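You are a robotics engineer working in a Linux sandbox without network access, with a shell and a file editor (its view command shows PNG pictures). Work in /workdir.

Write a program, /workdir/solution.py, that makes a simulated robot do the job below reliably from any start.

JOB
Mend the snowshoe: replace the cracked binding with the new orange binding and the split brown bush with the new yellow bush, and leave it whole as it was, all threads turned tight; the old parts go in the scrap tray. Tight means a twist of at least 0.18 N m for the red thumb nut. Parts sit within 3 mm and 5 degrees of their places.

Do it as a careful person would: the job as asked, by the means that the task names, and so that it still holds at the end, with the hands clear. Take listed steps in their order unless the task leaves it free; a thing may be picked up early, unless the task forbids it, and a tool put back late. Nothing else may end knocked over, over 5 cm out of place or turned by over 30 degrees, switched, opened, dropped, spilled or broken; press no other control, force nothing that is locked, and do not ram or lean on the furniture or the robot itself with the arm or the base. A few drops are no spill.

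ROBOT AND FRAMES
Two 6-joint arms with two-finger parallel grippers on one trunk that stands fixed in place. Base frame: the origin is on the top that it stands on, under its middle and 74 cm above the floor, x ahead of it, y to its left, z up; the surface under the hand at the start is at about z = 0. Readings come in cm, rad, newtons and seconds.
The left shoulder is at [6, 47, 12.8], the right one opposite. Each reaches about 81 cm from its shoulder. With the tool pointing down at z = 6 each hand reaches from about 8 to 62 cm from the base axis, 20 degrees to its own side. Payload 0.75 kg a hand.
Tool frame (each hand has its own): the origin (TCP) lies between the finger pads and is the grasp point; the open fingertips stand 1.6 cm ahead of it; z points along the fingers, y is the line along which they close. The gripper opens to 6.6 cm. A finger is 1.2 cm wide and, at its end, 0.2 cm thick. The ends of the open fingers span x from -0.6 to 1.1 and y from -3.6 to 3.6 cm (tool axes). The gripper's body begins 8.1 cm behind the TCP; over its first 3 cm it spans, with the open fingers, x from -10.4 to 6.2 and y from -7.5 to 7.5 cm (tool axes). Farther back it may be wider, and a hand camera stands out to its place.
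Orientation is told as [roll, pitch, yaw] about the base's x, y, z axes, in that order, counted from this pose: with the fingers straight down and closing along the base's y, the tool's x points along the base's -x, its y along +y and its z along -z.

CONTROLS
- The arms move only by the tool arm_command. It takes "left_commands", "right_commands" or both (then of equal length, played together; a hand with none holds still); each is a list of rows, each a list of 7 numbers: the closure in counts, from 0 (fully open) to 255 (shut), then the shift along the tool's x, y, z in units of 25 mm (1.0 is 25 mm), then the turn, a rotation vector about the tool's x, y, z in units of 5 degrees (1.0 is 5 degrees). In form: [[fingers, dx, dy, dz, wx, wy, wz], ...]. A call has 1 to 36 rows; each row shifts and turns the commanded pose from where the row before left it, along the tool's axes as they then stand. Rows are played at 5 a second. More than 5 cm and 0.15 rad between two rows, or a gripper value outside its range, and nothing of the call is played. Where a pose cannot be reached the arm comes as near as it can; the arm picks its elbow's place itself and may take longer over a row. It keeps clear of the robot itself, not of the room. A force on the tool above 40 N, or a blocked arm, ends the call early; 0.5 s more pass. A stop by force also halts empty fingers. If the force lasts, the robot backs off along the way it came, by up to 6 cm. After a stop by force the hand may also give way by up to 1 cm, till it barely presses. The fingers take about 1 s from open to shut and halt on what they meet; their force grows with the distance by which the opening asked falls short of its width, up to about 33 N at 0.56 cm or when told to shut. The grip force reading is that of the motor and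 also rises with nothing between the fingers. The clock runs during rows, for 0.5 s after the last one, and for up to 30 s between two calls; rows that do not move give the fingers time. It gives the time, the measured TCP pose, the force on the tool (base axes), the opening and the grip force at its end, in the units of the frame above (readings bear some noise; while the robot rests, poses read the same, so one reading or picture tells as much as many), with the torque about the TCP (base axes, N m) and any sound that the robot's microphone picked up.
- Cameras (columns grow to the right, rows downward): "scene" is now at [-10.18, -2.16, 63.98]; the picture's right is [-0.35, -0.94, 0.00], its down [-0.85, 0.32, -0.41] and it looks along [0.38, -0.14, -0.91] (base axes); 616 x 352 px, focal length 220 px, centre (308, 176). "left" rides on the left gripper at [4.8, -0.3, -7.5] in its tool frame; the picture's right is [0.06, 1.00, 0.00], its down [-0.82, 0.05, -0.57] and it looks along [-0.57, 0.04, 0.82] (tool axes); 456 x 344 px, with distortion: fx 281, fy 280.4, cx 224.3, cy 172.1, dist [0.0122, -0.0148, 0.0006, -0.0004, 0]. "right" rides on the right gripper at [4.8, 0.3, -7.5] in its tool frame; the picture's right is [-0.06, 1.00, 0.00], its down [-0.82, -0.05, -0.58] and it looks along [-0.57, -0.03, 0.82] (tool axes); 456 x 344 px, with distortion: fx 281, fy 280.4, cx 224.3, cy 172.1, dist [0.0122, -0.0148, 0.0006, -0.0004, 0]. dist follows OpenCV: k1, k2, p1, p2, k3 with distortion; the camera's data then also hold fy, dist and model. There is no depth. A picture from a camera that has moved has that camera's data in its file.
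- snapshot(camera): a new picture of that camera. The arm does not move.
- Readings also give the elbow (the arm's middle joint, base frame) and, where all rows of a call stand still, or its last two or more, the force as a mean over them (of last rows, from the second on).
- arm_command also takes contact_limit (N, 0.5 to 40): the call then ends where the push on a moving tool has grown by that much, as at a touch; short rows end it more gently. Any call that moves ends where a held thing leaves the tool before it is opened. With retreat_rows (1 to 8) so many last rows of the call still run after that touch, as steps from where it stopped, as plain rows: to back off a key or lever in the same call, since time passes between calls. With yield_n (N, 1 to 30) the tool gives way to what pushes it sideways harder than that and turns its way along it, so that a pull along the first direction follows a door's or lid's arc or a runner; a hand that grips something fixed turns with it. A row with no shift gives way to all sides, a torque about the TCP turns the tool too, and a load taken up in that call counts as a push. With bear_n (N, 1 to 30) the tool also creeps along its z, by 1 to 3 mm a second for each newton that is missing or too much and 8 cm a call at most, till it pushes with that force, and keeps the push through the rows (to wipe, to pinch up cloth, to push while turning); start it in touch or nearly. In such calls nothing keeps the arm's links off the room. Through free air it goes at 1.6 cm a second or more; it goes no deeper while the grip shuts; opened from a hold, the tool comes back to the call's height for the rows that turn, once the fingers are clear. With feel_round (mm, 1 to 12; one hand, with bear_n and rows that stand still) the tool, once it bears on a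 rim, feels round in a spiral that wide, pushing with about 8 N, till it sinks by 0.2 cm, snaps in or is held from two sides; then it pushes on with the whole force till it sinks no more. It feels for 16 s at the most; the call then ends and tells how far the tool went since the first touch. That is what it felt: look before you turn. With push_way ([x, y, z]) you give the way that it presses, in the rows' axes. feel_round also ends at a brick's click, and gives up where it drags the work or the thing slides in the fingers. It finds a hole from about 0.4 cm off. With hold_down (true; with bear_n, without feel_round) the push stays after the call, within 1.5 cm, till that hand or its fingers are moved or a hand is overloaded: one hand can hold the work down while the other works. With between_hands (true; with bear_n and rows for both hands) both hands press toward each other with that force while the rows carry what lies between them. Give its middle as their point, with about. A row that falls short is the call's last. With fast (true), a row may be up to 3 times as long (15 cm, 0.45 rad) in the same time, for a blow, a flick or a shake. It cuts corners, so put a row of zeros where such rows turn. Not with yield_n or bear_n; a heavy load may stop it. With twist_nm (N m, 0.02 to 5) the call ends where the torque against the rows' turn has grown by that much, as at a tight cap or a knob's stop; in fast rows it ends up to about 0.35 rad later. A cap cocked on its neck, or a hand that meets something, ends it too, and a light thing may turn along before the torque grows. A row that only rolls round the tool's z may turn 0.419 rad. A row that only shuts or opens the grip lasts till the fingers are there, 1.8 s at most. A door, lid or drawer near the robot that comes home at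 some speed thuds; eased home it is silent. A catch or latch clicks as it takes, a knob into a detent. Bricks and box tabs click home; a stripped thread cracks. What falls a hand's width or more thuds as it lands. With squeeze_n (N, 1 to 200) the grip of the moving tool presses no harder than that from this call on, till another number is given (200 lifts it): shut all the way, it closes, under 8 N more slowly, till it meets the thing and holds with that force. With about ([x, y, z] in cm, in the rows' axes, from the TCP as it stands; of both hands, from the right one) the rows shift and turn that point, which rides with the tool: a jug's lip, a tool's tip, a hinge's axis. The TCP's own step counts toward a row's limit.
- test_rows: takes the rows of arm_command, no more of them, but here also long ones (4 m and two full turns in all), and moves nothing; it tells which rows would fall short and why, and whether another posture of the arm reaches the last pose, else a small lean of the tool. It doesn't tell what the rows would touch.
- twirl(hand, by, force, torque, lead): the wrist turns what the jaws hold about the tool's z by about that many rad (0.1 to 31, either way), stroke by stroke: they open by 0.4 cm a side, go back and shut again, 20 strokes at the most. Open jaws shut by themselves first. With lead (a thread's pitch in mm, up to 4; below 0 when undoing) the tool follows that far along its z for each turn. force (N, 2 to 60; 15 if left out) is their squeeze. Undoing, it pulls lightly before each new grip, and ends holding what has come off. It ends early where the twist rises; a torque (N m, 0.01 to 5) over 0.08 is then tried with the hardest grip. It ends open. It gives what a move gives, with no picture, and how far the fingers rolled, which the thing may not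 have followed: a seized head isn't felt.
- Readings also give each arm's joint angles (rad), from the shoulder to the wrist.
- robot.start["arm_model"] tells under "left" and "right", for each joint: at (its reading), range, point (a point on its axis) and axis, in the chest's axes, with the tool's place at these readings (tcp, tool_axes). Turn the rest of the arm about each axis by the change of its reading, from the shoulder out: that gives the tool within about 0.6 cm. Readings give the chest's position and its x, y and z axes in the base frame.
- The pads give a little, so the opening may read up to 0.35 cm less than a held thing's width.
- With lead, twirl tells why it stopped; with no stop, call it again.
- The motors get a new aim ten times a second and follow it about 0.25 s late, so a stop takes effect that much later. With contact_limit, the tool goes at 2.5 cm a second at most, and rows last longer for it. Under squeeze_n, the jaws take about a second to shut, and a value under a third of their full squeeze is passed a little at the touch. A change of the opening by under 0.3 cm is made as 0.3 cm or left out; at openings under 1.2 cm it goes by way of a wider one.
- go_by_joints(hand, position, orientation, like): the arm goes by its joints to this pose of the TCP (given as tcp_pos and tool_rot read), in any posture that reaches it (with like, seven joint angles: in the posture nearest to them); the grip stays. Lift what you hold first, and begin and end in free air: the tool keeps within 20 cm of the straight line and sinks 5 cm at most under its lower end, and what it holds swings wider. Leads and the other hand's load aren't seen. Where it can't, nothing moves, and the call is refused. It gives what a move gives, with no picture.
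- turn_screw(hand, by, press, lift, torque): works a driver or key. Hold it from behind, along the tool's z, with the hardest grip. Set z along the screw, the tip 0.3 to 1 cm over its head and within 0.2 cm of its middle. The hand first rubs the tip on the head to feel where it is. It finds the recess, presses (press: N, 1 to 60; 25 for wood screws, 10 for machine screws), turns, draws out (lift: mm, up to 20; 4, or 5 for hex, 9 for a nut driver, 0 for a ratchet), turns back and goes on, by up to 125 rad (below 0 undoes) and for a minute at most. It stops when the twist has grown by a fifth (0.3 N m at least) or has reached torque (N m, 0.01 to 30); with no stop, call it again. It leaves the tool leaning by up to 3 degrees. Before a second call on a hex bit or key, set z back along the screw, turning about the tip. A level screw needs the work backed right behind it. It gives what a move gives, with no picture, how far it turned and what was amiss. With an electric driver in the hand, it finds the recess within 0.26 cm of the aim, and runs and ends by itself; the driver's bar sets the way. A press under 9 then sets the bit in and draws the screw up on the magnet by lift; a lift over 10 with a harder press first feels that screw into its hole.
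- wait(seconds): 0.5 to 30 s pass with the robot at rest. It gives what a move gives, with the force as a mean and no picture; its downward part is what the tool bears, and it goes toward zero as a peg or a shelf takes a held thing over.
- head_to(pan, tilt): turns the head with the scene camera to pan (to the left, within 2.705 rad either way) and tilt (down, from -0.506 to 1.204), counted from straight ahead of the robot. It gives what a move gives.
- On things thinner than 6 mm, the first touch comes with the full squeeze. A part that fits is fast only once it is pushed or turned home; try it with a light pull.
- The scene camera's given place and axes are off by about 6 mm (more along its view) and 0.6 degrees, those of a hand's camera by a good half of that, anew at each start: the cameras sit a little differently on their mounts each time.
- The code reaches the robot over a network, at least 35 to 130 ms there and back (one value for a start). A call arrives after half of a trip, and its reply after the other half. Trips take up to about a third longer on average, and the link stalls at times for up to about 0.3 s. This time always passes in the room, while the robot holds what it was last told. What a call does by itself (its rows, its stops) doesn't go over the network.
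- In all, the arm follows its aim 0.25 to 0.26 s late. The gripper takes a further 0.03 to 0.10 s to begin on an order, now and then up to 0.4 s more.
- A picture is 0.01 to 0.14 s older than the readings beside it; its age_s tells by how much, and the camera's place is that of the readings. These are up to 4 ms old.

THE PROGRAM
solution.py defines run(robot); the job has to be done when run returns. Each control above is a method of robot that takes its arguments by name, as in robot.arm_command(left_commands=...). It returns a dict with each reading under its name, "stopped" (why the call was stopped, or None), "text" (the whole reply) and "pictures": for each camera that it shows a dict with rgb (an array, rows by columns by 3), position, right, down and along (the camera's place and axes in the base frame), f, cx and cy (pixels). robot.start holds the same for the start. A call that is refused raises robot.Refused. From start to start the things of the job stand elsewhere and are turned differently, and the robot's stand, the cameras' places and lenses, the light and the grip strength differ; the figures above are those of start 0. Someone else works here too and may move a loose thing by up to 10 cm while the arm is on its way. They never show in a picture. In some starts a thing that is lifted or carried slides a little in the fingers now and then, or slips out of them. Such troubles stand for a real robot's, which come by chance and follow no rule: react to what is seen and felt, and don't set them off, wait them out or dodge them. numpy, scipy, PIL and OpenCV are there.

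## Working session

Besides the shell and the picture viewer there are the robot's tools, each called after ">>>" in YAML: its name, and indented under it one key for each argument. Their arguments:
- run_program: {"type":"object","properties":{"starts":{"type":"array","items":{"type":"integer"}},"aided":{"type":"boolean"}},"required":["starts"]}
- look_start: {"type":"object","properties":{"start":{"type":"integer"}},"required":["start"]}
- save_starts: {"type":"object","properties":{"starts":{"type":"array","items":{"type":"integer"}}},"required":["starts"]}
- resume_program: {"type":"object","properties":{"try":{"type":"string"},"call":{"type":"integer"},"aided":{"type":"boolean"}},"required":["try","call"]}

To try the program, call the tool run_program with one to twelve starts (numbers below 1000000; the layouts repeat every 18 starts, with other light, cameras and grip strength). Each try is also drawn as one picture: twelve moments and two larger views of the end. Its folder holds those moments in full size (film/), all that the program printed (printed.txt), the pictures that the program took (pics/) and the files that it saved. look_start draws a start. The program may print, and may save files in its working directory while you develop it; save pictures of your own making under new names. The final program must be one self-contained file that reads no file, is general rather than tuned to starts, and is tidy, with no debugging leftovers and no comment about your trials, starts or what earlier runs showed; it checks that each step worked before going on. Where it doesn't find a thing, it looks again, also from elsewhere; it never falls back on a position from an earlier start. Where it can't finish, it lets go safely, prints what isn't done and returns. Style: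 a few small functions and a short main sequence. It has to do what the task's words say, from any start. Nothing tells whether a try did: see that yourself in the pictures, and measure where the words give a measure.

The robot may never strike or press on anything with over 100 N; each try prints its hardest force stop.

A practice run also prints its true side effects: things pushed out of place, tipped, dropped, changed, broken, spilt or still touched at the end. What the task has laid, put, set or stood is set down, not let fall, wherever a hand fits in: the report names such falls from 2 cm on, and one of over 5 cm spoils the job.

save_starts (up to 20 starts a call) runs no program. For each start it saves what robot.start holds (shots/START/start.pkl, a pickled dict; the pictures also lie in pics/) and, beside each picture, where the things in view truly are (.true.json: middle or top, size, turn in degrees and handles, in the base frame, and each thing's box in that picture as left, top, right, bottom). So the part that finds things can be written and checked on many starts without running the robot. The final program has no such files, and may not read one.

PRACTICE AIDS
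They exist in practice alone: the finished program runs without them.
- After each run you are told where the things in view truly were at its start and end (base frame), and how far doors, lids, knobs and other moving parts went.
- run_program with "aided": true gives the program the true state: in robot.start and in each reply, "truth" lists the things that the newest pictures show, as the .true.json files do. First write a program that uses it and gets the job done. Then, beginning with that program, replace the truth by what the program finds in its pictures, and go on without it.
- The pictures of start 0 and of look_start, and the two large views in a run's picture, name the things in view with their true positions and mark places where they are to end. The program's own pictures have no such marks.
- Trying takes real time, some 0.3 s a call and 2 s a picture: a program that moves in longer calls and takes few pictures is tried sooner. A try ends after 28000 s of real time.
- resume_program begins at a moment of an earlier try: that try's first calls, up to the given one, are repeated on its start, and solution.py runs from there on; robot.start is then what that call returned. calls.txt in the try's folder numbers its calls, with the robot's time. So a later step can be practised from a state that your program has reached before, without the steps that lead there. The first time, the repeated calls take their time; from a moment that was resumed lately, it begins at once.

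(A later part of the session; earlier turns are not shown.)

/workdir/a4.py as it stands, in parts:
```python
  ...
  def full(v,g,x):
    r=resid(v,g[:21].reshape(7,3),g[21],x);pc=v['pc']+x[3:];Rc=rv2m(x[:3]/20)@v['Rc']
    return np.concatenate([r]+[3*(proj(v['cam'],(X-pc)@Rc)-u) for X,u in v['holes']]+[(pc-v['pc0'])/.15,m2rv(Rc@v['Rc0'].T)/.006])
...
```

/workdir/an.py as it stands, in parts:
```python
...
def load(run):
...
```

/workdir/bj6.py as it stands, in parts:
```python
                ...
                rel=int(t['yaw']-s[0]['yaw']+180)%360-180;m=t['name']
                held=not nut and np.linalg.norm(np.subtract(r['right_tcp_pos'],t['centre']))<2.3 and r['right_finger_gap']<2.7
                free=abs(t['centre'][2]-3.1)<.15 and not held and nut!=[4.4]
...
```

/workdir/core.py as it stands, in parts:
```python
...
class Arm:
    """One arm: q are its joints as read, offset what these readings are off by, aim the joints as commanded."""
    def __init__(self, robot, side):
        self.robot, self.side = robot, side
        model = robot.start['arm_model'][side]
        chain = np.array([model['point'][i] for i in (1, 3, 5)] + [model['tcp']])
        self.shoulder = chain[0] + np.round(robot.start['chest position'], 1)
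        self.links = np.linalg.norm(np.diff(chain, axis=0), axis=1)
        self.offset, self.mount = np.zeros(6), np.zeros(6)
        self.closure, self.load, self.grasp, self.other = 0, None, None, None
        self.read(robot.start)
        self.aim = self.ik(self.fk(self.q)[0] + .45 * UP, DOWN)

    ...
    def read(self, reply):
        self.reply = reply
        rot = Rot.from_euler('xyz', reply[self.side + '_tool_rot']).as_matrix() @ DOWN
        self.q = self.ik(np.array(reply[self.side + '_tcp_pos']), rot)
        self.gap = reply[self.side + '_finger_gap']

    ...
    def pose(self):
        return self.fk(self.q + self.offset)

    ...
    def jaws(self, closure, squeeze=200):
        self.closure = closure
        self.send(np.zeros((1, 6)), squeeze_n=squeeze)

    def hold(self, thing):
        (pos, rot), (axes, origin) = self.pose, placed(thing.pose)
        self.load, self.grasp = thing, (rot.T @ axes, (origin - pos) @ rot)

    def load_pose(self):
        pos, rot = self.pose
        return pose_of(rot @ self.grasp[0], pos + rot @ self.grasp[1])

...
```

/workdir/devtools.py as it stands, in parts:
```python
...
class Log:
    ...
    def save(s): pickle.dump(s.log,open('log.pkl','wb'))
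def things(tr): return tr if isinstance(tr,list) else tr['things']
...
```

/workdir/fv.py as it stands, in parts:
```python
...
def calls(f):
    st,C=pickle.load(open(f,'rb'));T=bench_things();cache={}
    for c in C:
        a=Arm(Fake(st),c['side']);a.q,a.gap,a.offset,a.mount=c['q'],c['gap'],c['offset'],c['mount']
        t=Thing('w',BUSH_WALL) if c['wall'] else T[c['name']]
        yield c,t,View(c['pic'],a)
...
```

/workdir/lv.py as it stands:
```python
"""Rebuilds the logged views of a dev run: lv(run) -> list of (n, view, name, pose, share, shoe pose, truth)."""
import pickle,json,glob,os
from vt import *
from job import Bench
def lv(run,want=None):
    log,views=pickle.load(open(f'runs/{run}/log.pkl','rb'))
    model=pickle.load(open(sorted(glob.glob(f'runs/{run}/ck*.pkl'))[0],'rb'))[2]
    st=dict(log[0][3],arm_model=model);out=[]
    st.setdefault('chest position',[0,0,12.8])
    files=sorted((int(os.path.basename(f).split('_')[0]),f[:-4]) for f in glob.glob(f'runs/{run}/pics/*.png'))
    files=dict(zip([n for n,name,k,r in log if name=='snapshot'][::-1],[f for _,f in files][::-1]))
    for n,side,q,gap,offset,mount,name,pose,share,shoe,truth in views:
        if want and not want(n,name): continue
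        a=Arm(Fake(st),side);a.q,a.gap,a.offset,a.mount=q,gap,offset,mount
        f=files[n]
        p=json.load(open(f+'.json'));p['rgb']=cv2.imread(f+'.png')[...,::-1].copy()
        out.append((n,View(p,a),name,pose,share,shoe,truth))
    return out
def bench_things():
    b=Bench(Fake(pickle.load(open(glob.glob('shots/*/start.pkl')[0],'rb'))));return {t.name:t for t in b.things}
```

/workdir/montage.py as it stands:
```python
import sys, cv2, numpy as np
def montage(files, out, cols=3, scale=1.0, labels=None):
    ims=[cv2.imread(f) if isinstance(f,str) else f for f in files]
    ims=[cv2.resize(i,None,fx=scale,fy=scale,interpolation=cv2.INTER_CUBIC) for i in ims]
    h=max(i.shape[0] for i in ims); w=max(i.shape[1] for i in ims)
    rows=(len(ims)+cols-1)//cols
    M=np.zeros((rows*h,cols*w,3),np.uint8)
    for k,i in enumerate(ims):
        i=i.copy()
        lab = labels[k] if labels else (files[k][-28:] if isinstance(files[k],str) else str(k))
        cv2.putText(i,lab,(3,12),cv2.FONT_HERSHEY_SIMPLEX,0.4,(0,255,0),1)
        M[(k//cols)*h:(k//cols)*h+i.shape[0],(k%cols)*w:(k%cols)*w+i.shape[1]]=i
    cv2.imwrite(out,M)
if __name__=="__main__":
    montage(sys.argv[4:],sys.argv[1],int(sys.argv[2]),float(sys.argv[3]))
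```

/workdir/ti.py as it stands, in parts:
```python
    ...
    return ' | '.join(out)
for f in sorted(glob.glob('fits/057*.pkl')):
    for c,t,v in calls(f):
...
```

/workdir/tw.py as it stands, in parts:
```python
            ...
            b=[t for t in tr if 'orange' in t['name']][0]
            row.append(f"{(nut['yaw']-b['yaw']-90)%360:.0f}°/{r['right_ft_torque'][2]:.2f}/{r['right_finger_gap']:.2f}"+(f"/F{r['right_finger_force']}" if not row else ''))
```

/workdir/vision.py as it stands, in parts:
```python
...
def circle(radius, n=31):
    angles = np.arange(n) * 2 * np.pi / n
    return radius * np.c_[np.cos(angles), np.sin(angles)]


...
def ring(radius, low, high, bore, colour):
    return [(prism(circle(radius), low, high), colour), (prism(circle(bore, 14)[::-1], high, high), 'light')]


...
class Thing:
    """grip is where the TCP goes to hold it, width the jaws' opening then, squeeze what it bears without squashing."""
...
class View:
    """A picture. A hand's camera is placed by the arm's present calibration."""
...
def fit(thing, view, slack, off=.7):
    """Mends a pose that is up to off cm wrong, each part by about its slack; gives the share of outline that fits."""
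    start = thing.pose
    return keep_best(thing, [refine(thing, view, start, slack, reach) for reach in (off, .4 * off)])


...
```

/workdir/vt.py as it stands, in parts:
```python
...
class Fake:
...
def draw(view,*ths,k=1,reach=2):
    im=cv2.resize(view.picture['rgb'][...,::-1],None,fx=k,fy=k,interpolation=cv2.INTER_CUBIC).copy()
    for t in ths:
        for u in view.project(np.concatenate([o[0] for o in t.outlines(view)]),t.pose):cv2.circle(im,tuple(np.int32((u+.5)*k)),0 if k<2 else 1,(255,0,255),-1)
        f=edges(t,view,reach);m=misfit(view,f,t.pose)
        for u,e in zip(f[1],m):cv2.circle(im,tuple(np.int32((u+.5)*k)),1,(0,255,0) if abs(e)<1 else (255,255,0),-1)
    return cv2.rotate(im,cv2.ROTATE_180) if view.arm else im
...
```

```bash
cd /workdir && cat > yw.py <<'E'
import pickle,sys,numpy as np
from devtools import things
run,name,a,b=sys.argv[1],sys.argv[2],int(sys.argv[3]),int(sys.argv[4]);last=None
for n,c,k,r in pickle.load(open(f'runs/{run}/log.pkl','rb'))[0]:
    t=[(x['centre'],x['yaw'],x['tilt']) for x in things(r.get('truth',[])) if x['name']==name]
    if a<=n<=b and t!=last and 'right_tool_rot' in r: print(n,t,'hand yaw %.0f'%np.degrees(r['right_tool_rot'][2]),r['right_finger_gap'],len(k.get('right_commands',[])))
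    last=t
E
python3 yw.py 075_start331 "yellow bush" 385 436; python3 yw.py 075_start333 "yellow bush" 395 438 | head -30; sed -n 612,640p runs/075_start330/log.txt | cut -c1-160
```

```text
396 [([16.0, -7.4, 0.6], -91.0, 0)] hand yaw 13 2.04 1
397 [([16.0, -7.3, 9.5], -91.0, 0)] hand yaw 13 2.04 16
398 [([36.9, -4.9, 9.3], -99.0, 0)] hand yaw 4 2.04 11
399 [([37.1, -5.3, 6.3], -99.0, 0)] hand yaw 4 2.04 7
401 [([36.8, -5.2, 5.5], -99.0, 0)] hand yaw 5 2.04 5
402 [([36.8, -5.1, 5.7], -99.0, 1)] hand yaw 4 2.04 4
403 [([36.7, -5.1, 5.3], -106.0, 10)] hand yaw 4 1.98 8
404 [([36.7, -5.1, 5.3], -110.0, 14)] hand yaw 5 1.92 9
406 [([36.8, -5.1, 10.0], -110.0, 14)] hand yaw 4 1.92 10
407 [([15.1, -13.0, 9.9], -110.0, 14)] hand yaw 5 1.92 12
408 [([14.9, -12.8, 2.2], -110.0, 14)] hand yaw 5 1.92 10
409 [([14.9, -12.8, 0.8], -110.0, 12)] hand yaw 6 1.92 10
410 [([15.0, -12.8, 0.8], -110.0, 12)] hand yaw 6 1.92 1
411 [([15.0, -12.8, 0.6], -111.0, 0)] hand yaw 6 4.52 1
427 [([15.0, -12.9, 9.4], -111.0, 0)] hand yaw 5 1.92 16
428 [([37.0, -5.1, 9.3], -111.0, 0)] hand yaw 5 1.92 12
429 [([37.0, -5.3, 6.2], -111.0, 1)] hand yaw 4 1.92 7
431 [([37.0, -5.4, 5.5], -111.0, 1)] hand yaw 5 1.92 5
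432 [([37.0, -5.3, 5.0], -111.0, 0)] hand yaw 5 1.92 7
433 [([37.0, -5.4, 4.6], -111.0, 1)] hand yaw 5 2.0 9
435 [([37.1, -5.4, 3.1], -114.0, 0)] hand yaw 5 2.0 9
398 [([14.3, -18.1, 0.6], -91.0, 0)] hand yaw 7 2.06 1
399 [([14.3, -18.2, 9.4], -90.0, 0)] hand yaw 7 2.06 16
400 [([37.9, -14.8, 9.3], -98.0, 1)] hand yaw -1 2.06 13
401 [([38.0, -15.0, 6.1], -98.0, 0)] hand yaw -1 2.06 7
403 [([37.9, -15.1, 5.9], -98.0, 0)] hand yaw -1 2.06 5
404 [([37.9, -15.1, 5.5], -98.0, 1)] hand yaw -1 2.06 4
405 [([37.9, -15.0, 5.2], -101.0, 10)] hand yaw -1 2.06 6
406 [([37.7, -15.0, 4.8], -103.0, 15)] hand yaw -1 2.02 9
408 [([37.6, -15.1, 9.9], -103.0, 15)] hand yaw -1 2.02 11
409 [([17.6, -23.1, 9.6], -103.0, 15)] hand yaw -1 2.02 11
410 [([17.7, -23.2, 2.0], -103.0, 15)] hand yaw -1 2.02 10
411 [([17.7, -23.2, 0.7], -109.0, 4)] hand yaw -1 1.98 10
412 [([17.7, -23.1, 0.6], -114.0, 1)] hand yaw -1 1.96 6
413 [([17.7, -23.2, 0.6], -114.0, 1)] hand yaw -1 1.93 1
414 [([17.7, -23.1, 0.6], -114.0, 0)] hand yaw -1 4.51 1
428 [([17.7, -23.2, 0.6], -114.0, 0)] hand yaw -1 1.93 1
429 [([17.6, -23.1, 9.5], -114.0, 0)] hand yaw -1 1.93 16
430 [([37.5, -14.8, 9.4], -114.0, 1)] hand yaw -1 1.93 11
431 [([37.6, -15.0, 6.1], -114.0, 1)] hand yaw -1 1.93 7
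433 [([37.5, -14.9, 5.7], -114.0, 1)] hand yaw -1 1.93 5
434 [([37.5, -15.0, 4.8], -114.0, 1)] hand yaw -1 1.93 8
435 [([37.4, -15.0, 4.6], -114.0, 1)] hand yaw -1 1.99 9
437 [([37.4, -15.0, 3.1], -114.0, 0)] hand yaw -1 1.99 9
 584 1022.9      roll r [ 31.4  -19.55   5.72] tilt[-0.2  0.3] q5=-2.90 e=[  1 -14  -2  -3   1  -4] Fz=-3.7 Tz=0.0 gap=3.67
 585 1022.9      fit nut 0.91 [ 31.4  -19.58   4.15] [ 0.   0.  -1.6] err [ 8.   2.2 -0. ] truetilt 0
 587 1025.2      shut r [ 31.41 -19.56   5.72] tilt[-0.2  0.3] q5=-2.90 e=[  0 -14  -2   0   0   0] Fz=0.1 Tz=0.04 gap=2.42
 588 1026.2      mv r [ 31.41 -19.57   5.72] tilt[-0.2  0.3] q5=-2.90 e=[ 0  4  5  0 -6  1] Fz=13.6 Tz=-0.09 gap=2.42 miss [ 0.  -0.1  1. ]
 589 1032.0      roll r [ 31.4  -19.56   5.63] tilt[-0.2  0.4] q5=2.90 e=[ 1  3  3 -1 -2  2] Fz=5.6 Tz=0.03 gap=2.34
 592 1037.7      roll r [ 31.36 -19.52   5.61] tilt[-0.3  0.5] q5=-2.90 e=[ -1 -15  -2  -2   0  -5] Fz=-2.3 Tz=-0.05 gap=3.67
 593 1037.7      fit nut 0.82 [ 31.35 -19.55   4.04] [ 0.   0.  -1.6] err [ 7.5  2.5 -0.1] truetilt 0
 595 1039.7      shut r [ 31.41 -19.57   5.62] tilt[-0.2  0.4] q5=-2.90 e=[  1 -14  -2   1  -1   1] Fz=-0.1 Tz=0.02 gap=2.38
 596 1040.7      mv r [ 31.41 -19.58   5.63] tilt[-0.2  0.6] q5=-2.90 e=[ 3  5  5 -1 -6  1] Fz=5.0 Tz=0.0 gap=2.38 miss [ 0.  -0.1  1.1]
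 597 1045.4      roll r [ 31.44 -19.45   5.53] tilt[-0.1  0.7] q5=2.89 e=[ 1  2  5 -2  1 11] Fz=2.9 Tz=0.03 gap=2.3
 600 1051.1      roll r [ 31.38 -19.51   5.53] tilt[-0.2  0.6] q5=-2.89 e=[  0 -13  -3   0  -2  -8] Fz=-5.2 Tz=-0.02 gap=3.63
 601 1051.1      fit nut 0.89 [ 31.36 -19.57   3.97] [ 0.   0.  -1.6] err [7.6 2.3 0.2] truetilt 0
 603 1053.1      shut r [ 31.41 -19.56   5.52] tilt[-0.2  0.5] q5=-2.89 e=[  0 -14  -2   2   0  -1] Fz=0.1 Tz=0.04 gap=2.5
 604 1054.1      mv r [ 31.41 -19.56   5.53] tilt[-0.2  0.5] q5=-2.89 e=[ 0  4  7  2 -8 -6] Fz=6.5 Tz=-0.01 gap=2.5 miss [0.  0.  1.1]
 605 1062.3      roll r [ 31.41 -19.49   5.42] tilt[-0.   0.7] q5=2.89 e=[-1  2  4  2  0  8] Fz=4.2 Tz=0.06 gap=2.46
 608 1068.0      roll r [ 31.36 -19.5    5.43] tilt[-0.2  0.6] q5=-2.89 e=[  0 -14  -1  -2  -4  -6] Fz=-1.7 Tz=-0.07 gap=3.67
 609 1068.0      fit nut 0.80 [ 31.36 -19.55   3.88] [ 0.   0.  -1.6] err [7.6 1.5 0.3] truetilt 0
 611 1070.2      shut r [ 31.39 -19.53   5.42] tilt[-0.2  0.5] q5=-2.90 e=[  0 -14  -2   2   0   1] Fz=-0.3 Tz=-0.01 gap=2.42
 612 1071.2      mv r [ 31.39 -19.53   5.43] tilt[-0.2  0.5] q5=-2.90 e=[ 0  4  7  2 -7  3] Fz=7.7 Tz=0.0 gap=2.42 miss [-0.   0.   1.1]
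 613 1079.1      roll r [ 31.38 -19.52   5.31] tilt[-0.2  0.7] q5=2.89 e=[ 1  3  3 -2 -1 13] Fz=3.1 Tz=0.15 gap=2.34
 615 1080.6      !! stopped in row 1 (left hand): the force on the tool passed its limit at 144 N (the readings are from after the stop); the commanded pose is 
 616 1084.5      roll r [ 31.86 -19.44   5.93] tilt[1.2 1. ] q5=-2.89 e=[-5 -2  0  5 -4 -7] Fz=4.5 Tz=-0.08 gap=3.67
 617 1084.5      fit nut 0.00 [ 31.36 -19.55   3.88] [ 0.   0.  -1.6] err [-24.4  27.5   1.3] truetilt 0
 617 1084.5      raised Missed('the nut is not between the fingers')
 617 1084.5    put_aside right
 618 1085.6    is_seated new bush
 618 1085.6      sight_shoe right
 619 1087.7        mv r [ 31.74 -19.5   10.88] tilt[0.6 0.6] q5=-2.90 e=[ -5 -32  -9   1   0   1] Fz=-9.0 Tz=0.01 gap=4.56 miss [-0.5 -1.3 -1.2]
 620 1094.9        mv r [ 23.44 -19.37  12.89] tilt[ 0.2 -0.1] q5=1.02 e=[  2 -26   4   5   6   4] Fz=-0.1 Tz=0.07 gap=4.56 miss [ 0.2 -0.5 -1.1]
```

```bash
cd /workdir && cat > gp.py <<'E'
"""gap at squeeze 10 against the bush's yaw in the hand"""
import glob,pickle,sys,numpy as np,cv2
from devtools import things
from core import *
from vt import Fake
D=[]
for f in sorted(glob.glob('runs/0[3-7]*/log.pkl')):
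    try:
        log,views=pickle.load(open(f,'rb'));n,c,k,r=log[1];model=pickle.load(open(sorted(glob.glob(f[:-7]+'ck*.pkl'))[0],'rb'))[2]
    except Exception: continue
    off=[v[4] for v in views if v[1]=='right']
    if not off: continue
    a=Arm(Fake(dict(log[0][3],arm_model=model,**{'chest position':[0,0,12.8]})),'right');a.offset=off[-1]
    for i,(n,c,k,r) in enumerate(log[:-3]):
        if k.get('squeeze_n')==10 and 'right_commands' in k:
            r2=log[i+1][3]
            if 'right_tcp_pos' not in r2: continue
            a.read(r2);p,R=a.pose
            t=[x for x in things(r2.get('truth',[])) if 'bush' in x['name'] and np.linalg.norm(x['centre']-p)<2.6]
            if t and a.gap>1.5: D.append((t[0]['yaw']+90-np.degrees(np.arctan2(-R[1,0],-R[0,0])),r['right_finger_gap'],a.gap,'new' in t[0]['name'],'brown' in t[0]['name'],r['right_finger_force']))
D=np.array(D,float);np.save('/tmp/gp.npy',D);D=D[D[:,4]==0];print(len(D));a=D[:,0];g=D[:,1:3].mean(1);o=D[:,3]==1
for N in range(2,38,2): z=np.exp(1j*N*np.radians(a[o]))*(g[o]-g[o].mean());print(N,round(abs(z.mean())*20,2),end='; ')
im=np.full((400,1400,3),255,np.uint8)
for x,y,new in zip(a,g,o): cv2.circle(im,(int((x+10)%90*15),int((2.3-y)*800)),3,(0,0,255) if new else (255,0,0),-1)
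for d in range(-10,81,10): cv2.putText(im,str(d),((d+10)*15,395),0,.5,(0,0,0))
for y in(1.9,2,2.1,2.2): cv2.putText(im,str(y),(1360,int((2.3-y)*800)),0,.5,(0,0,0))
cv2.imwrite('tmp.png',im)
E
python3 gp.py
```

```text
187
2 0.21; 4 0.29; 6 0.22; 8 0.6; 10 0.1; 12 0.23; 14 0.2; 16 0.1; 18 0.13; 20 0.2; 22 0.07; 24 0.38; 26 0.21; 28 0.17; 30 0.22; 32 0.14; 34 0.17; 36 0.38; 
```

View /workdir/tmp.png

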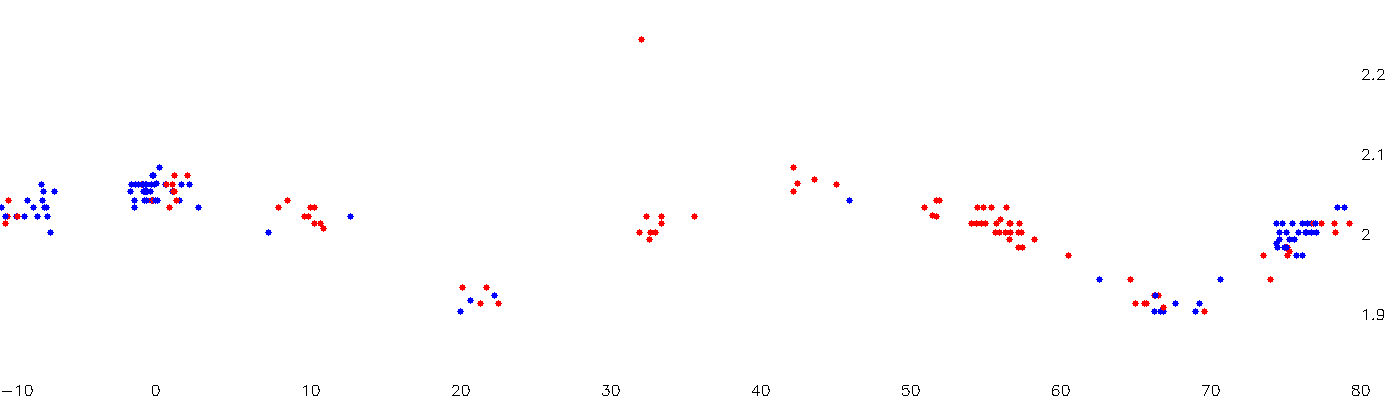

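```bash
cd /workdir; cat > bj7.py <<'E'
"""jump rate of seated bushes by their turn against the binding"""
import glob,pickle,sys,numpy as np,collections
D=[];J=[]
for f in sorted(glob.glob('runs/0[2-7]*/log.pkl')):
    if f[5:8] in('044','071','072'): continue
    try: log=pickle.load(open(f,'rb'))[0];n,c,k,r=log[1]
    except Exception: continue
    last={}
    for n,c,k,r in log:
        tr=r.get('truth');tr=tr if isinstance(tr,list) or tr is None else tr['things']
        if not tr or 'time_s' not in r: continue
        s=[t for t in tr if t['name']=='orange binding' and abs(t['centre'][2]-4.7)<.1]
        nuts=[t['centre'] for t in tr if 'nut' in t['name'] and abs(t['centre'][2]-4.4)<.16]
        for t in tr:
            if s and 'yellow bush' in t['name'] and 'centre' in t:
                free=abs(t['centre'][2]-3.1)<.15 and not any(np.linalg.norm(np.subtract(x,t['centre'])[:2])<1 for x in nuts)
                free&=np.linalg.norm(np.subtract(r['right_tcp_pos'],t['centre']))>5
                rel=int(t['yaw']-s[0]['yaw']+180)%360-180
                if free and t['name'] in last and n-last[t['name']][2]<5:
                    a,t0,_=last[t['name']];j=abs((rel-a+180)%360-180)>3;D.append((a,r['time_s']-t0,j))
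                    if j: J.append(f"{f[5:8]}:{f[14:-8]} {a}>{rel}")
                if free: last[t['name']]=(rel,r['time_s'],n)
                else: last.pop(t['name'],None)
D=np.array(D,float);a,t,j=D.T
print(t.sum(),j.sum());print('; '.join(J))
for m in range(-22,23,3): k=abs((a+22.5)%45-22.5-m-1)<1.5;print(m+1,int(t[k].sum()),int(j[k].sum()),end=' | ')
print()
for m in range(-45,45,5): k=abs((a+47.5)%90-47.5-m)<2.5;print(m,int(t[k].sum()),int(j[k].sum()),end=' | ')
E
python3 bj7.py
```

```text
56248.7 55.0
021:3 2>96; 022:0 2>36; 022:10 2>-27; 022:2 -1>-15; 022:5 -80>-106; 022:6 0>6; 022:7 -20>-30; 022:7 -30>-95; 023:12 143>163; 023:14 -1>14; 023:28 1>-52; 023:7 1>13; 023:8 0>-11; 028:136 3>10; 028:136 10>-7; 028:137 -180>149; 031:112 -1>12; 031:113 2>14; 031:113 -79>-83; 031:121 2>-20; 031:124 -180>170; 032:121 -180>167; 032:140 160>-176; 032:140 -176>92; 032:156 -1>-20; 032:156 142>127; 034:213 1>-8; 034:216 0>-20; 037:225 0>4; 037:228 2>13; 037:229 -178>173; 037:229 2>8; 037:230 0>-11; 037:231 1>-26; 041:234 0>45; 041:235 0>12; 041:235 -102>-96; 041:236 -80>-90; 041:236 -90>-112; 041:239 22>16; 041:239 -81>-77; 041:240 -1>-31; 041:242 0>5; 041:242 7>-1; 043:244 -1>-17; 057:298 2>10; 057:305 -47>-8; 057:306 61>55; 075:334 1>41; 075:334 42>50; 075:334 50>40; 075:335 -10>-16; 075:335 -101>-108; 075:338 163>175; 075:338 175>169
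-21 5977 2 | -18 994 1 | -15 1752 0 | -12 4581 2 | -9 1074 1 | -6 3559 1 | -3 2986 2 | 0 4339 23 | 3 1340 11 | 6 2589 3 | 9 3878 5 | 12 10901 1 | 15 6313 2 | 18 2083 0 | 21 3876 1 | 
-45 2072 1 | -40 1014 2 | -35 3354 1 | -30 8437 2 | -25 3832 0 | -20 4311 2 | -15 2488 1 | -10 1967 3 | -5 5268 1 | 0 3410 32 | 5 2614 3 | 10 5387 5 | 15 5419 0 | 20 622 1 | 25 2245 0 | 30 539 0 | 35 2828 0 | 40 435 1 | 
```

```bash
cd /workdir; grep -B7 -m2 "raised Missed('the jaws" runs/075_start339/log.txt | cut -c1-170 | head -40; grep -B12 -m1 "raised Missed('the cracked" runs/075_start330/log.txt | cut -c1-170;  grep -B8 -m1 "raised Missed('the orange" runs/075_start332/log.txt | cut -c1-170; grep -h " lean " runs/075_*/log.txt | awk '{print $4,$5}' | sort -n | awk '$1>3.2||$2>3' | tr '\n' ';'
```

```text
 194  373.2        mv r [30.48 -9.92 12.99] tilt[0. 0.] q5=0.99 e=[ -2 -36   6   3  -4  -2] Fz=-1.1 Tz=0.02 gap=6.59 miss [ 0.1  0.2 -0.1]
 195  373.2        fit snowshoe 0.30 [38.49 -9.87 -0.04] [0.  0.  0.7] err [ 8.1 -3.7 -0.4] truetilt 0
 196  375.8      mv r [44.62 -9.84 10.93] tilt[-0.   0.2] q5=0.77 e=[ -1   3 -13   0   6  -2] Fz=-3.7 Tz=0.01 gap=6.59 miss [ 0.4 -0.5 -0.7]
 198  379.2      mv r [44.54 -9.82  5.88] tilt[-0.4 -0.1] q5=0.77 e=[ 2  1  7 -4 -6  3] Fz=5.4 Tz=0.0 gap=4.5 miss [-0.5 -0.3 -1.2]
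 199  379.2      fit sound bush 0.89 [44.26 -9.75  2.45] [0.  0.  0.7] err [ 7.6 -3.5 -0.5] truetilt 0
 200  381.2      mv r [44.49 -9.77  4.38] tilt[-0.3 -0.2] q5=0.77 e=[ 2  1  7 -3 -7  0] Fz=5.6 Tz=0.02 gap=4.5 miss [-0.7 -0.3 -0.7]
 202  383.2      shut r [44.53 -9.77  4.25] tilt[-0.1 -0.2] q5=0.78 e=[  0 -21  -5   2   6  -2] Fz=-0.5 Tz=-0.01 gap=2.7
 203  385.2      raised Missed('the jaws did not shut on the sound bush')
--
 206  390.5        mv r [ 30.54 -10.05  12.99] tilt[ 0.4 -0. ] q5=0.99 e=[  2 -34   4   0  -2   2] Fz=0.9 Tz=0.05 gap=4.51 miss [ 0.5 -0.9 -0.1]
 208  392.4        fit snowshoe 0.29 [38.5  -9.85 -0.05] [0.  0.  0.6] err [ 8.2 -3.5 -0.5] truetilt 0
 209  395.0      mv r [44.48 -9.76 10.92] tilt[-0.  -0.3] q5=0.77 e=[ -3   2 -11   4   3  -3] Fz=-5.1 Tz=0.0 gap=6.59 miss [-1.2  0.3 -0.8]
 211  398.2      mv r [44.51 -9.82  5.87] tilt[-0.  0.] q5=0.78 e=[-2  4  2 -3 -1  1] Fz=5.5 Tz=0.01 gap=4.5 miss [-0.9 -0.3 -1.3]
 212  398.2      fit sound bush 0.91 [44.23 -9.77  2.44] [0.  0.  0.6] err [ 7.3 -2.7 -0.6] truetilt 0
 213  400.1      mv r [44.5  -9.76  4.27] tilt[-0.3 -0.4] q5=0.77 e=[ 2  0  9 -2 -7 -3] Fz=3.7 Tz=-0.05 gap=4.5 miss [-0.3  0.1 -1.8]
 215  402.2      shut r [44.5  -9.76  4.24] tilt[-0.3 -0.4] q5=0.77 e=[  0 -21  -3   0   1   0] Fz=-0.8 Tz=0.02 gap=2.7
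 216  403.7      raised Missed('the jaws did not shut on the sound bush')
 275  522.7    find left scrap tray
 276  525.5      mv l [28.67 27.3  14.99] tilt[-0.3  0.3] q5=0.00 e=[-1  1  6 -2 -7  1] Fz=7.0 Tz=-0.03 gap=6.55 miss [-1.6  0.2 -0.1]
 277  525.5      search scrap tray r14 0.59 [34.37 22.39 -0.07]
 277  525.5      fit scrap tray 0.44 [34.12 22.73 -0.28] [ 0.   0.  -4.1] err [ 5.2  2.3 -2.8] truetilt 0
 277  525.5    grasp left cracked binding
 277  525.5      find left cracked binding
 278  529.0        mv l [14.77  7.57 15.03] tilt[0.1 0.2] q5=0.01 e=[-3  0 -7 -5  1  2] Fz=-5.4 Tz=0.03 gap=6.55 miss [ 1.3 -0.6  0.3]
 279  529.0        search cracked binding r14 0.83 [15.9  -2.16 -0.01]
 279  529.0        fit cracked binding 0.57 [15.83 -2.25 -0.23] [ 0.   0.  -0.5] err [ 6.9 -1.5 -2.3] truetilt 0
 280  532.7      mv l [16.2   2.77 11.09] tilt[ 0.3 -0.4] q5=-1.33 e=[ 3  2 -9 -4 -2 -1] Fz=2.2 Tz=-0.06 gap=6.55 miss [ 0.3 -1.7  0.9]
 282  535.8      mv l [16.19  3.17  7.03] tilt[0.  0.3] q5=-1.32 e=[ 0  2  2 -3 -3  3] Fz=0.4 Tz=0.01 gap=4.56 miss [ 0.1  2.3 -2.4]
 283  535.8      fit cracked binding 0.05 [16.39 -1.67 -0.7 ] [ 0.   0.  -1.5] err [68.9 77.3 -7. ] truetilt 0
 283  535.8      raised Missed('the cracked binding is not under the hand')
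 322  588.2    grasp right orange binding
 322  588.2      find right orange binding
 323  592.7        mv r [ 22.79 -47.75  14.85] tilt[-0.2  0.4] q5=-0.02 e=[ -1 -12   3   0   4  -2] Fz=1.3 Tz=0.01 gap=6.59 miss [-1.9  1.2 -1.5]
 324  592.7        search orange binding r14 0.82 [ 29.47 -50.25   0.33]
 324  592.7        fit orange binding 0.59 [ 29.85 -50.64  -0.15] [ 0.  0. 19.] err [ 5.1  3.7 -1.5] truetilt 0
 325  594.8      mv r [ 28.42 -45.64  11.22] tilt[ 0.  -0.2] q5=-0.28 e=[ 1  3 -8 -1 -8 -6] Fz=-2.0 Tz=-0.15 gap=6.59 miss [-0.1 -0.1  2.2]
 327  597.7      mv r [ 28.45 -45.68   7.5 ] tilt[-0.   0.1] q5=-0.29 e=[ 0  2  6  1 -7 -1] Fz=5.9 Tz=-0.06 gap=4.5 miss [ 0.1 -0.5  1.5]
 328  597.7      fit orange binding 0.00 [ 29.85 -50.64  -0.15] [ 0.  0. 19.] err [58.1 85.7 -1.5] truetilt 0
 328  597.7      raised Missed('the orange binding is not under the hand')
3.3 2;3.3 4;4.1 5;6.4 7;6.7 6;6.7 8;10.4 11;12.9 13;14.5 15;14.7 15;17.1 18;19.4 7;20.4 1;22.4 14;
```

```bash
cd /workdir && grep -B52 -m1 "raised Missed('the nut does not go" runs/075_start332/log.txt | grep -v lean | cut -c1-175; for f in runs/075_*/log.txt runs/059_*/log.txt; do awk '/===== 2/,/===== 3/' $f | grep " shut " | sed 's/.*gap=//' | tr '\n' ' '; echo -n '| '; done
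```

```text
 513  891.1          fit nut 0.80 [ 38.4  -14.55   4.81] [ 0.1 -1.5 -0.7] err [10.  -0.5  0.6] truetilt 0
 514  892.6          mv r [ 38.49 -14.68   7.83] tilt[-1.5  0.3] q5=0.78 e=[ -3 -37  -8   3   2  -2] Fz=-6.2 Tz=0.0 gap=2.48 miss [0.1 0.6 1. ]
 515  892.6          fit nut 0.78 [ 38.23 -14.79   5.87] [-0.  -0.3 -1.1] err [9.3 0.1 0.2] truetilt 1
 515  892.6          fit snowshoe 0.07 [ 32.52 -14.95   0.02] [ 0.   0.  -1.5] err [10.8 -0.6  0.2] truetilt 0
 516  894.6          mv r [ 38.45 -14.8    6.96] tilt[-1.6  0.5] q5=0.77 e=[-2  4  3  2 -2  3] Fz=6.6 Tz=0.0 gap=2.48 miss [-0.3 -0.4 -0. ]
 517  896.6          mv r [ 38.43 -14.81   6.85] tilt[-1.5  0.5] q5=0.77 e=[  2  16   6  -3 -12   7] Fz=11.7 Tz=-0.07 gap=2.48 miss [-0.5 -0.5  6.4]
 519  899.0          fit nut 0.80 [ 38.34 -14.75   4.83] [ 0.3 -1.  -1. ] err [9.4 0.5 0.8] truetilt 1
 520  900.6          mv r [ 38.69 -14.83   7.68] tilt[-2.1  0.7] q5=0.77 e=[ -1 -37 -10   1   4   3] Fz=-9.6 Tz=0.04 gap=2.48 miss [ 0.3 -0.3 -0.2]
 521  900.6          fit nut 0.76 [ 38.39 -14.94   5.66] [ 0.1  0.1 -2. ] err [ 9.9 -0.4  1.1] truetilt 2
 521  900.6          fit snowshoe 0.07 [ 32.47 -14.95   0.01] [ 0.   0.  -1.4] err [10.3 -0.6  0.1] truetilt 0
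 522  902.4          mv r [ 38.66 -14.89   7.01] tilt[-1.9  0.2] q5=0.77 e=[ 2  3  5  0 -4 -4] Fz=5.9 Tz=-0.1 gap=2.48 miss [ 0.1 -1.4 -0.1]
 523  903.7          mv r [ 38.64 -14.64   6.98] tilt[-2.1  0.8] q5=0.76 e=[ 2  2 -9  1 -3 -2] Fz=0.9 Tz=-0.01 gap=2.48 miss [-0.1  1.1 -0.4]
 524  905.7          mv r [ 38.66 -14.76   6.84] tilt[-1.7  0.8] q5=0.77 e=[ 2 14  7 -1 -9  3] Fz=18.2 Tz=-0.07 gap=2.48 miss [ 0.2 -0.1  5.7]
 526  908.0          fit nut 0.78 [ 38.47 -14.77   4.81] [ 0.3 -0.6 -1.1] err [9.7 0.3 0.6] truetilt 1
 527  909.6          mv r [ 38.64 -14.59   7.69] tilt[-2.   0.7] q5=0.77 e=[  2 -38  -9   2   4   4] Fz=-7.5 Tz=0.09 gap=2.48 miss [ 0.8  0.4 -0.4]
 528  909.6          fit nut 0.78 [ 38.36 -14.7    5.67] [-0.1 -0.1 -1.3] err [ 9.6 -0.   0.2] truetilt 2
 528  909.6          fit snowshoe 0.06 [ 32.48 -14.95   0.02] [ 0.   0.  -1.5] err [10.4 -0.6  0.2] truetilt 0
 529  911.3          mv r [ 38.51 -14.69   6.99] tilt[-2.1  0.8] q5=0.76 e=[ 3  3  4  2 -3 -1] Fz=6.0 Tz=-0.02 gap=2.48 miss [-0.3 -0.6 -0.3]
 530  913.3          mv r [ 38.53 -14.67   6.82] tilt[-2.1  0.8] q5=0.77 e=[  3  10  13   2 -19   3] Fz=15.6 Tz=-0.11 gap=2.48 miss [-0.1 -0.4  5.5]
 532  915.8          fit nut 0.76 [ 38.33 -14.71   4.82] [ 0.2 -0.4 -1.8] err [ 9.3 -0.1  0.7] truetilt 2
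 533  917.3          mv r [ 38.26 -14.69   7.9 ] tilt[-2.1  1.1] q5=0.77 e=[  2 -34 -11   2   4  -4] Fz=-8.5 Tz=-0.04 gap=2.48 miss [-1.2 -0.   1.8]
 534  917.3          fit nut 0.78 [ 37.99 -14.81   5.85] [ 0.1 -0.  -1.5] err [ 9.9 -0.1  1. ] truetilt 2
 534  917.3          fit snowshoe 0.06 [ 32.48 -14.96   0.02] [ 0.   0.  -1.4] err [10.4 -0.6  0.2] truetilt 0
 535  919.3          mv r [ 38.31 -14.85   6.83] tilt[-2.3  0.4] q5=0.77 e=[-2  1  4 -1 -5 -4] Fz=4.1 Tz=-0.07 gap=2.48 miss [-0.7 -1.9 -2.1]
 536  920.7          mv r [ 38.59 -14.55   7.15] tilt[-1.8  1.1] q5=0.77 e=[ -2 -38  -7   3  -3  -4] Fz=-7.5 Tz=0.02 gap=2.48 miss [2.1 1.1 1. ]
 537  922.0          mv r [ 38.31 -14.71   7.06] tilt[-2.3  0.8] q5=0.77 e=[  2 -37   5   2   2  -2] Fz=-3.2 Tz=0.05 gap=2.48 miss [-0.7 -0.5  0.1]
 538  924.0          mv r [ 38.43 -14.64   6.83] tilt[-1.8  1.3] q5=0.77 e=[ 3 13  7 -3 -8  2] Fz=15.2 Tz=-0.11 gap=2.48 miss [0.5 0.3 5.4]
 540  926.4          fit nut 0.78 [ 38.26 -14.6    4.83] [ 0.6 -0.8 -1.5] err [ 9.6 -0.   0.8] truetilt 2
 541  927.9          mv r [ 38.46 -14.89   7.88] tilt[-2.2  1.1] q5=0.76 e=[ -1 -36  -9   2   3  -2] Fz=-7.9 Tz=-0.02 gap=2.48 miss [ 0.3 -0.4  1.6]
 542  927.9          fit nut 0.76 [ 38.16 -15.01   5.87] [-0.1  0.2 -1.4] err [ 9.6 -0.1  1.2] truetilt 2
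 542  927.9          fit snowshoe 0.06 [ 32.48 -14.96   0.01] [ 0.   0.  -1.5] err [10.4 -0.7  0.1] truetilt 0
 543  929.8          mv r [ 38.38 -14.85   6.9 ] tilt[-2.   1.3] q5=0.77 e=[ 2  2  4  1 -1  2] Fz=4.9 Tz=-0.03 gap=2.48 miss [-0.1 -0.1 -1.2]
 544  931.8          mv r [ 38.4  -14.84   6.83] tilt[-1.7  1.3] q5=0.77 e=[  1  13   8   1 -11  -7] Fz=16.6 Tz=-0.16 gap=2.48 miss [0.1 0.  5.6]
 546  934.1          fit nut 0.76 [ 38.23 -14.78   4.81] [ 0.5 -0.8 -0.9] err [9.3 0.2 0.6] truetilt 2
 547  935.6          mv r [ 38.49 -14.78   7.69] tilt[-2.2  1. ] q5=0.77 e=[ -3 -39  -7   2   2   1] Fz=-9.3 Tz=0.04 gap=2.48 miss [-0.5  1.3 -0.2]
 548  935.6          fit nut 0.78 [ 38.19 -14.9    5.66] [-0.1  0.1 -1.5] err [9.9 0.  0.1] truetilt 2
 548  935.6          fit snowshoe 0.06 [ 32.47 -14.95   0.01] [ 0.   0.  -1.4] err [10.3 -0.6  0.1] truetilt 0
 549  937.4          mv r [ 38.55 -14.87   6.84] tilt[-2.1  1.1] q5=0.76 e=[-2  1  5  2 -2 -2] Fz=5.0 Tz=-0.06 gap=2.48 miss [ 0.   0.2 -1.9]
 550  939.2          mv r [ 38.61 -14.84   6.83] tilt[-1.8  1.4] q5=0.76 e=[ -1  11  10  -4 -11   6] Fz=19.1 Tz=-0.08 gap=2.48 miss [0.6 0.4 5.4]
 552  941.5          fit nut 0.76 [ 38.52 -14.91   4.81] [ 0.6 -0.7 -1.4] err [ 9.2 -0.1  0.6] truetilt 2
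 552  941.5          raised Missed('the nut does not go over the studs')
2.09 2.09 | 2.08 2.08 2.06 | 2.07 2.07 2.07 | 2.08 2.08 | 2.08 2.08 2.06 | 2.08 2.08 2.06 | 2.08 2.08 2.05 | 2.09 2.09 2.05 | 2.08 2.08 2.05 | 2.08 2.08 2.06 | 2.08 2.08 2.08 | 2.7  203  385.2      raised Missed('the jaws did not shut on the sound bush') 2.7  216  403.7      raised Missed('the jaws did not shut on the sound bush') 2.08 2.08 2.06 | 2.09 2.09 2.05 | 2.09 2.09 2.05 | 2.09 2.09 2.07 | 2.09 2.09 2.05 | 2.08 2.08 2.06 | 2.07 2.07 | 2.09 2.09 | 2.09 2.09 2.06 | 2.09 2.09 2.06 | 2.09 2.09 | 2.07 2.07 2.07 | 2.09 2.09 2.07 | 
```

```bash
cd /workdir && ls runs | grep 075_ | xargs -P2 -I{} python3 replay.py {} "inject='offaim'" 2>&1 | grep -c "done\|FAILED"; cat > ti2.py <<'E'
from fv import *
from vt import draw
tiles=[]
for f in sorted(glob.glob('fits/075*.pkl')+glob.glob('fits/057*.pkl')):
    for c,t,v in calls(f):
        if c['who']==('lean' if '075' in f else 'inspect') and t.round:
            tr=[x for x in things(c['truth']) if 'centre' in x and np.linalg.norm(np.subtract(x['centre'],c['end'][:3]+[0,0,.7]))<1.6]
            o=[];im=[]
            for sl in(.02,.15):
                t.pose=c['start'].copy();s=fit(t,v,[.2,.2,.15,sl,sl,0]);o.append((s,np.degrees(np.hypot(*t.pose[3:5])),np.round(10*(t.pose-c['start'])[:3],1)))
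                im.append(cv2.rotate(draw(v,t,k=3),cv2.ROTATE_180)[285:555,560:800])
            if o[1][1]>3.5 or tr and tr[0]['tilt']>3 or o[1][0]-o[0][0]>.07:
                print(f[14:17],c['n'],c['name'][:5],'level %.2f free %.2f lean %.0f'%(o[0][0],o[1][0],o[1][1]),o[0][2],o[1][2],[x['tilt'] for x in tr])
                if o[1][1]>18: tiles.append(np.vstack(im))
cv2.imwrite('tmp.png',np.hstack(tiles))
E
python3 ti2.py
```

```text
36
301 421 new b level 0.49 free 0.78 lean 13 [-0.6 -0.1  0.6] [-1.7 -0.   1.3] [14]
302 434 sound level 0.51 free 0.69 lean 20 [-0.7 -0.2  2.8] [ 4.9 -1.1 -1.1] [7]
302 436 sound level 0.51 free 0.51 lean 5 [-0.4  0.1  0.7] [ 0.8 -0.3 -0.3] [5]
306 440 sound level 0.42 free 0.69 lean 19 [-0.1 -0.3  2. ] [ 3.5 -0.4  0.8] [9]
306 442 sound level 0.42 free 0.69 lean 18 [-1.1  0.2  2. ] [ 3.4 -0.  -0.9] [9]
306 446 sound level 0.49 free 0.67 lean 2 [-0.4 -0.1  1.8] [ 0.6 -0.2  0.3] [3]
```

View /workdir/tmp.png

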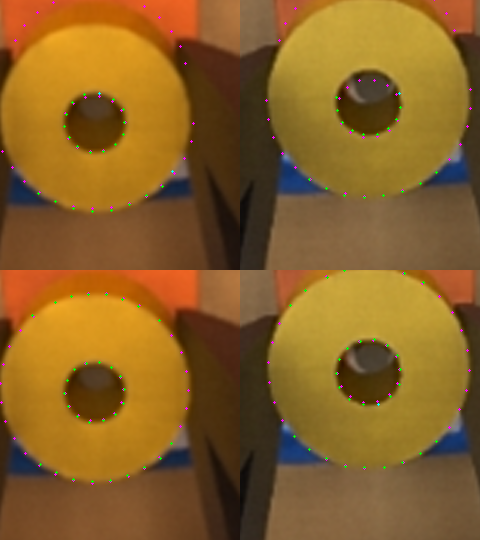

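```bash
cd /workdir && ls -la fits | grep 075 | head -3; python3 replay.py 075_start334 "inject='offaim'" 2>&1 | tail -5; tail -12 /tmp/rp/075_start334/log.txt | cut -c1-200; ls runs/075_start334/pics | grep -c png; grep -c snapshot runs/075_start334/calls.txt
```

```text
    r=getattr(s.r,n)(**k); s.n+=1; s.t=r.get('time_s',s.t)
  File "/workdir/replay.py", line 13, in f
    n,nm,kk,r=log[s.i];s.i+=1;assert nm==name,(n,nm,name);r=dict(r)
                                     ^^^^^^^^
AssertionError: (360, 'snapshot', 'arm_command')
    return self.send([*np.round(np.c_[shifts, turns], 7), *np.zeros((rest, 6))], **options)
           ~~~~~~~~~^^^^^^^^^^^^^^^^^^^^^^^^^^^^^^^^^^^^^^^^^^^^^^^^^^^^^^^^^^^^^^^^^^^^^^^
  File "/workdir/core.py", line 95, in send
    reply = self.robot.arm_command(**{self.side + '_commands': batch}, **options)
  File "/workdir/dev.py", line 13, in f
    r=getattr(s.r,n)(**k); s.n+=1; s.t=r.get('time_s',s.t)
  File "/workdir/replay.py", line 13, in f
    n,nm,kk,r=log[s.i];s.i+=1;assert nm==name,(n,nm,name);r=dict(r)
                                     ^^^^^^^^
AssertionError: (358, 'snapshot', 'arm_command')

 357  672.6  put_aside left
135
132
```

```bash
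cd /workdir && cat > ih.py <<'E'
"""in-hand bush pictures of aided runs"""
import json,os,sys
from vt import *
def held(run):
    D=f'runs/{run}';log,views=pickle.load(open(D+'/log.pkl','rb'));model=pickle.load(open(sorted(glob.glob(D+'/ck*.pkl'))[0],'rb'))[2]
    files=sorted((int(os.path.basename(f).split('_')[0]),f[:-4]) for f in glob.glob(D+'/pics/*.png'))
    files=dict(zip([n for n,name,k,r in log if name=='snapshot'][::-1],[f for _,f in files][::-1]))
    a=Arm(Fake(dict(log[0][3],arm_model=model,**{'chest position':[0,0,12.8]})),'right');a.offset,a.mount=[v[4:6] for v in views if v[1]=='right'][-1];grip=0
    for n,c,k,r in log:
        if c!='snapshot':
            a.read(r);grip+='squeeze_n' in k;continue
        t=[x for x in things(r['truth']) if 'yellow bush' in x['name'] and np.linalg.norm(x['centre']-a.pose[0])<2.6]
        if t and k['camera']=='right' and a.gap<2.3:
            p=json.load(open(files[n]+'.json'));p['rgb']=cv2.imread(files[n]+'.png')[...,::-1].copy();yield n,grip,t[0],View(p,a)
if __name__=='__main__':
  O=[]
  for run in sorted(os.listdir('runs')):
    if run[:3] not in sys.argv[1:]: continue
    last=None
    for n,grip,tr,v in held(run):
        a=v.arm;p,r=a.pose;start=np.r_[p-2*UP+.3*r[:,0],0,0,0] if grip!=last else a.load_pose();last=grip;o=[]
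        for col,sl in(('shaded yellow',.15),('shaded yellow',.02),('yellow',.15),('yellow',.02)):
            t=Thing('b',ring(1.1,0,1.2,.35,col),start);s=fit(t,v,[.2,.2,.15,sl,sl,0]);o+=[s,np.degrees(np.hypot(*t.pose[3:5])),*t.pose[:3]]
        a.hold(t);tt=min(tr['tilt'],180-tr['tilt']);O.append([tt,*o])
        if tt>3 or o[1]>3.5 or o[11]>3.5: print(run[-3:],n,'true',tt,'| shaded %.2f lean %.0f level %.2f | yellow %.2f lean %.0f level %.2f'%(o[0],o[1],o[5],o[10],o[11],o[15]))
  O=np.array(O);G=O[O[:,0]<3];print(len(G),'shares',np.percentile(G[:,6],[0,5,50]),np.percentile(G[:,16],[0,5,50]),'lean',np.percentile(G[:,2],[50,95,100]))
  d=10*(G[:,8:11]-G[:,18:21]);print('shaded-yellow mm',d.mean(0),d.std(0),abs(d).max(0))
E
python3 ih.py 057 075
```

```text
301 421 true 14 | shaded 0.78 lean 13 level 0.49 | yellow 0.78 lean 13 level 0.49
302 434 true 7 | shaded 0.71 lean 8 level 0.60 | yellow 0.69 lean 20 level 0.51
302 436 true 5 | shaded 0.69 lean 6 level 0.71 | yellow 0.69 lean 18 level 0.51
306 440 true 9 | shaded 0.69 lean 10 level 0.51 | yellow 0.69 lean 19 level 0.42
306 442 true 9 | shaded 0.67 lean 10 level 0.62 | yellow 0.69 lean 18 level 0.44
306 446 true 3 | shaded 0.69 lean 4 level 0.67 | yellow 0.49 lean 1 level 0.49
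328 317 true 4 | shaded 0.76 lean 3 level 0.76 | yellow 0.73 lean 3 level 0.73
328 352 true 11 | shaded 0.73 lean 11 level 0.49 | yellow 0.73 lean 11 level 0.49
331 405 true 14 | shaded 0.71 lean 14 level 0.47 | yellow 0.69 lean 23 level 0.29
332 381 true 6 | shaded 0.73 lean 7 level 0.64 | yellow 0.69 lean 7 level 0.62
332 452 true 15 | shaded 0.76 lean 15 level 0.44 | yellow 0.76 lean 15 level 0.47
333 350 true 8 | shaded 0.73 lean 7 level 0.51 | yellow 0.76 lean 7 level 0.51
333 407 true 15 | shaded 0.78 lean 14 level 0.47 | yellow 0.78 lean 14 level 0.47
334 392 true 7 | shaded 0.69 lean 7 level 0.58 | yellow 0.69 lean 19 level 0.47
335 354 true 5 | shaded 0.78 lean 4 level 0.78 | yellow 0.76 lean 4 level 0.76
336 356 true 18 | shaded 0.76 lean 17 level 0.42 | yellow 0.76 lean 17 level 0.42
337 385 true 7 | shaded 0.78 lean 6 level 0.56 | yellow 0.78 lean 6 level 0.56
338 395 true 13 | shaded 0.73 lean 13 level 0.42 | yellow 0.73 lean 13 level 0.42
120 shares [0.69 0.71 0.76] [0.51 0.53 0.71] lean [0.85 2.12 2.94]
shaded-yellow mm [-0.01 -0.03  0.01] [0.16 0.06 0.21] [1.11 0.2  1.38]
```

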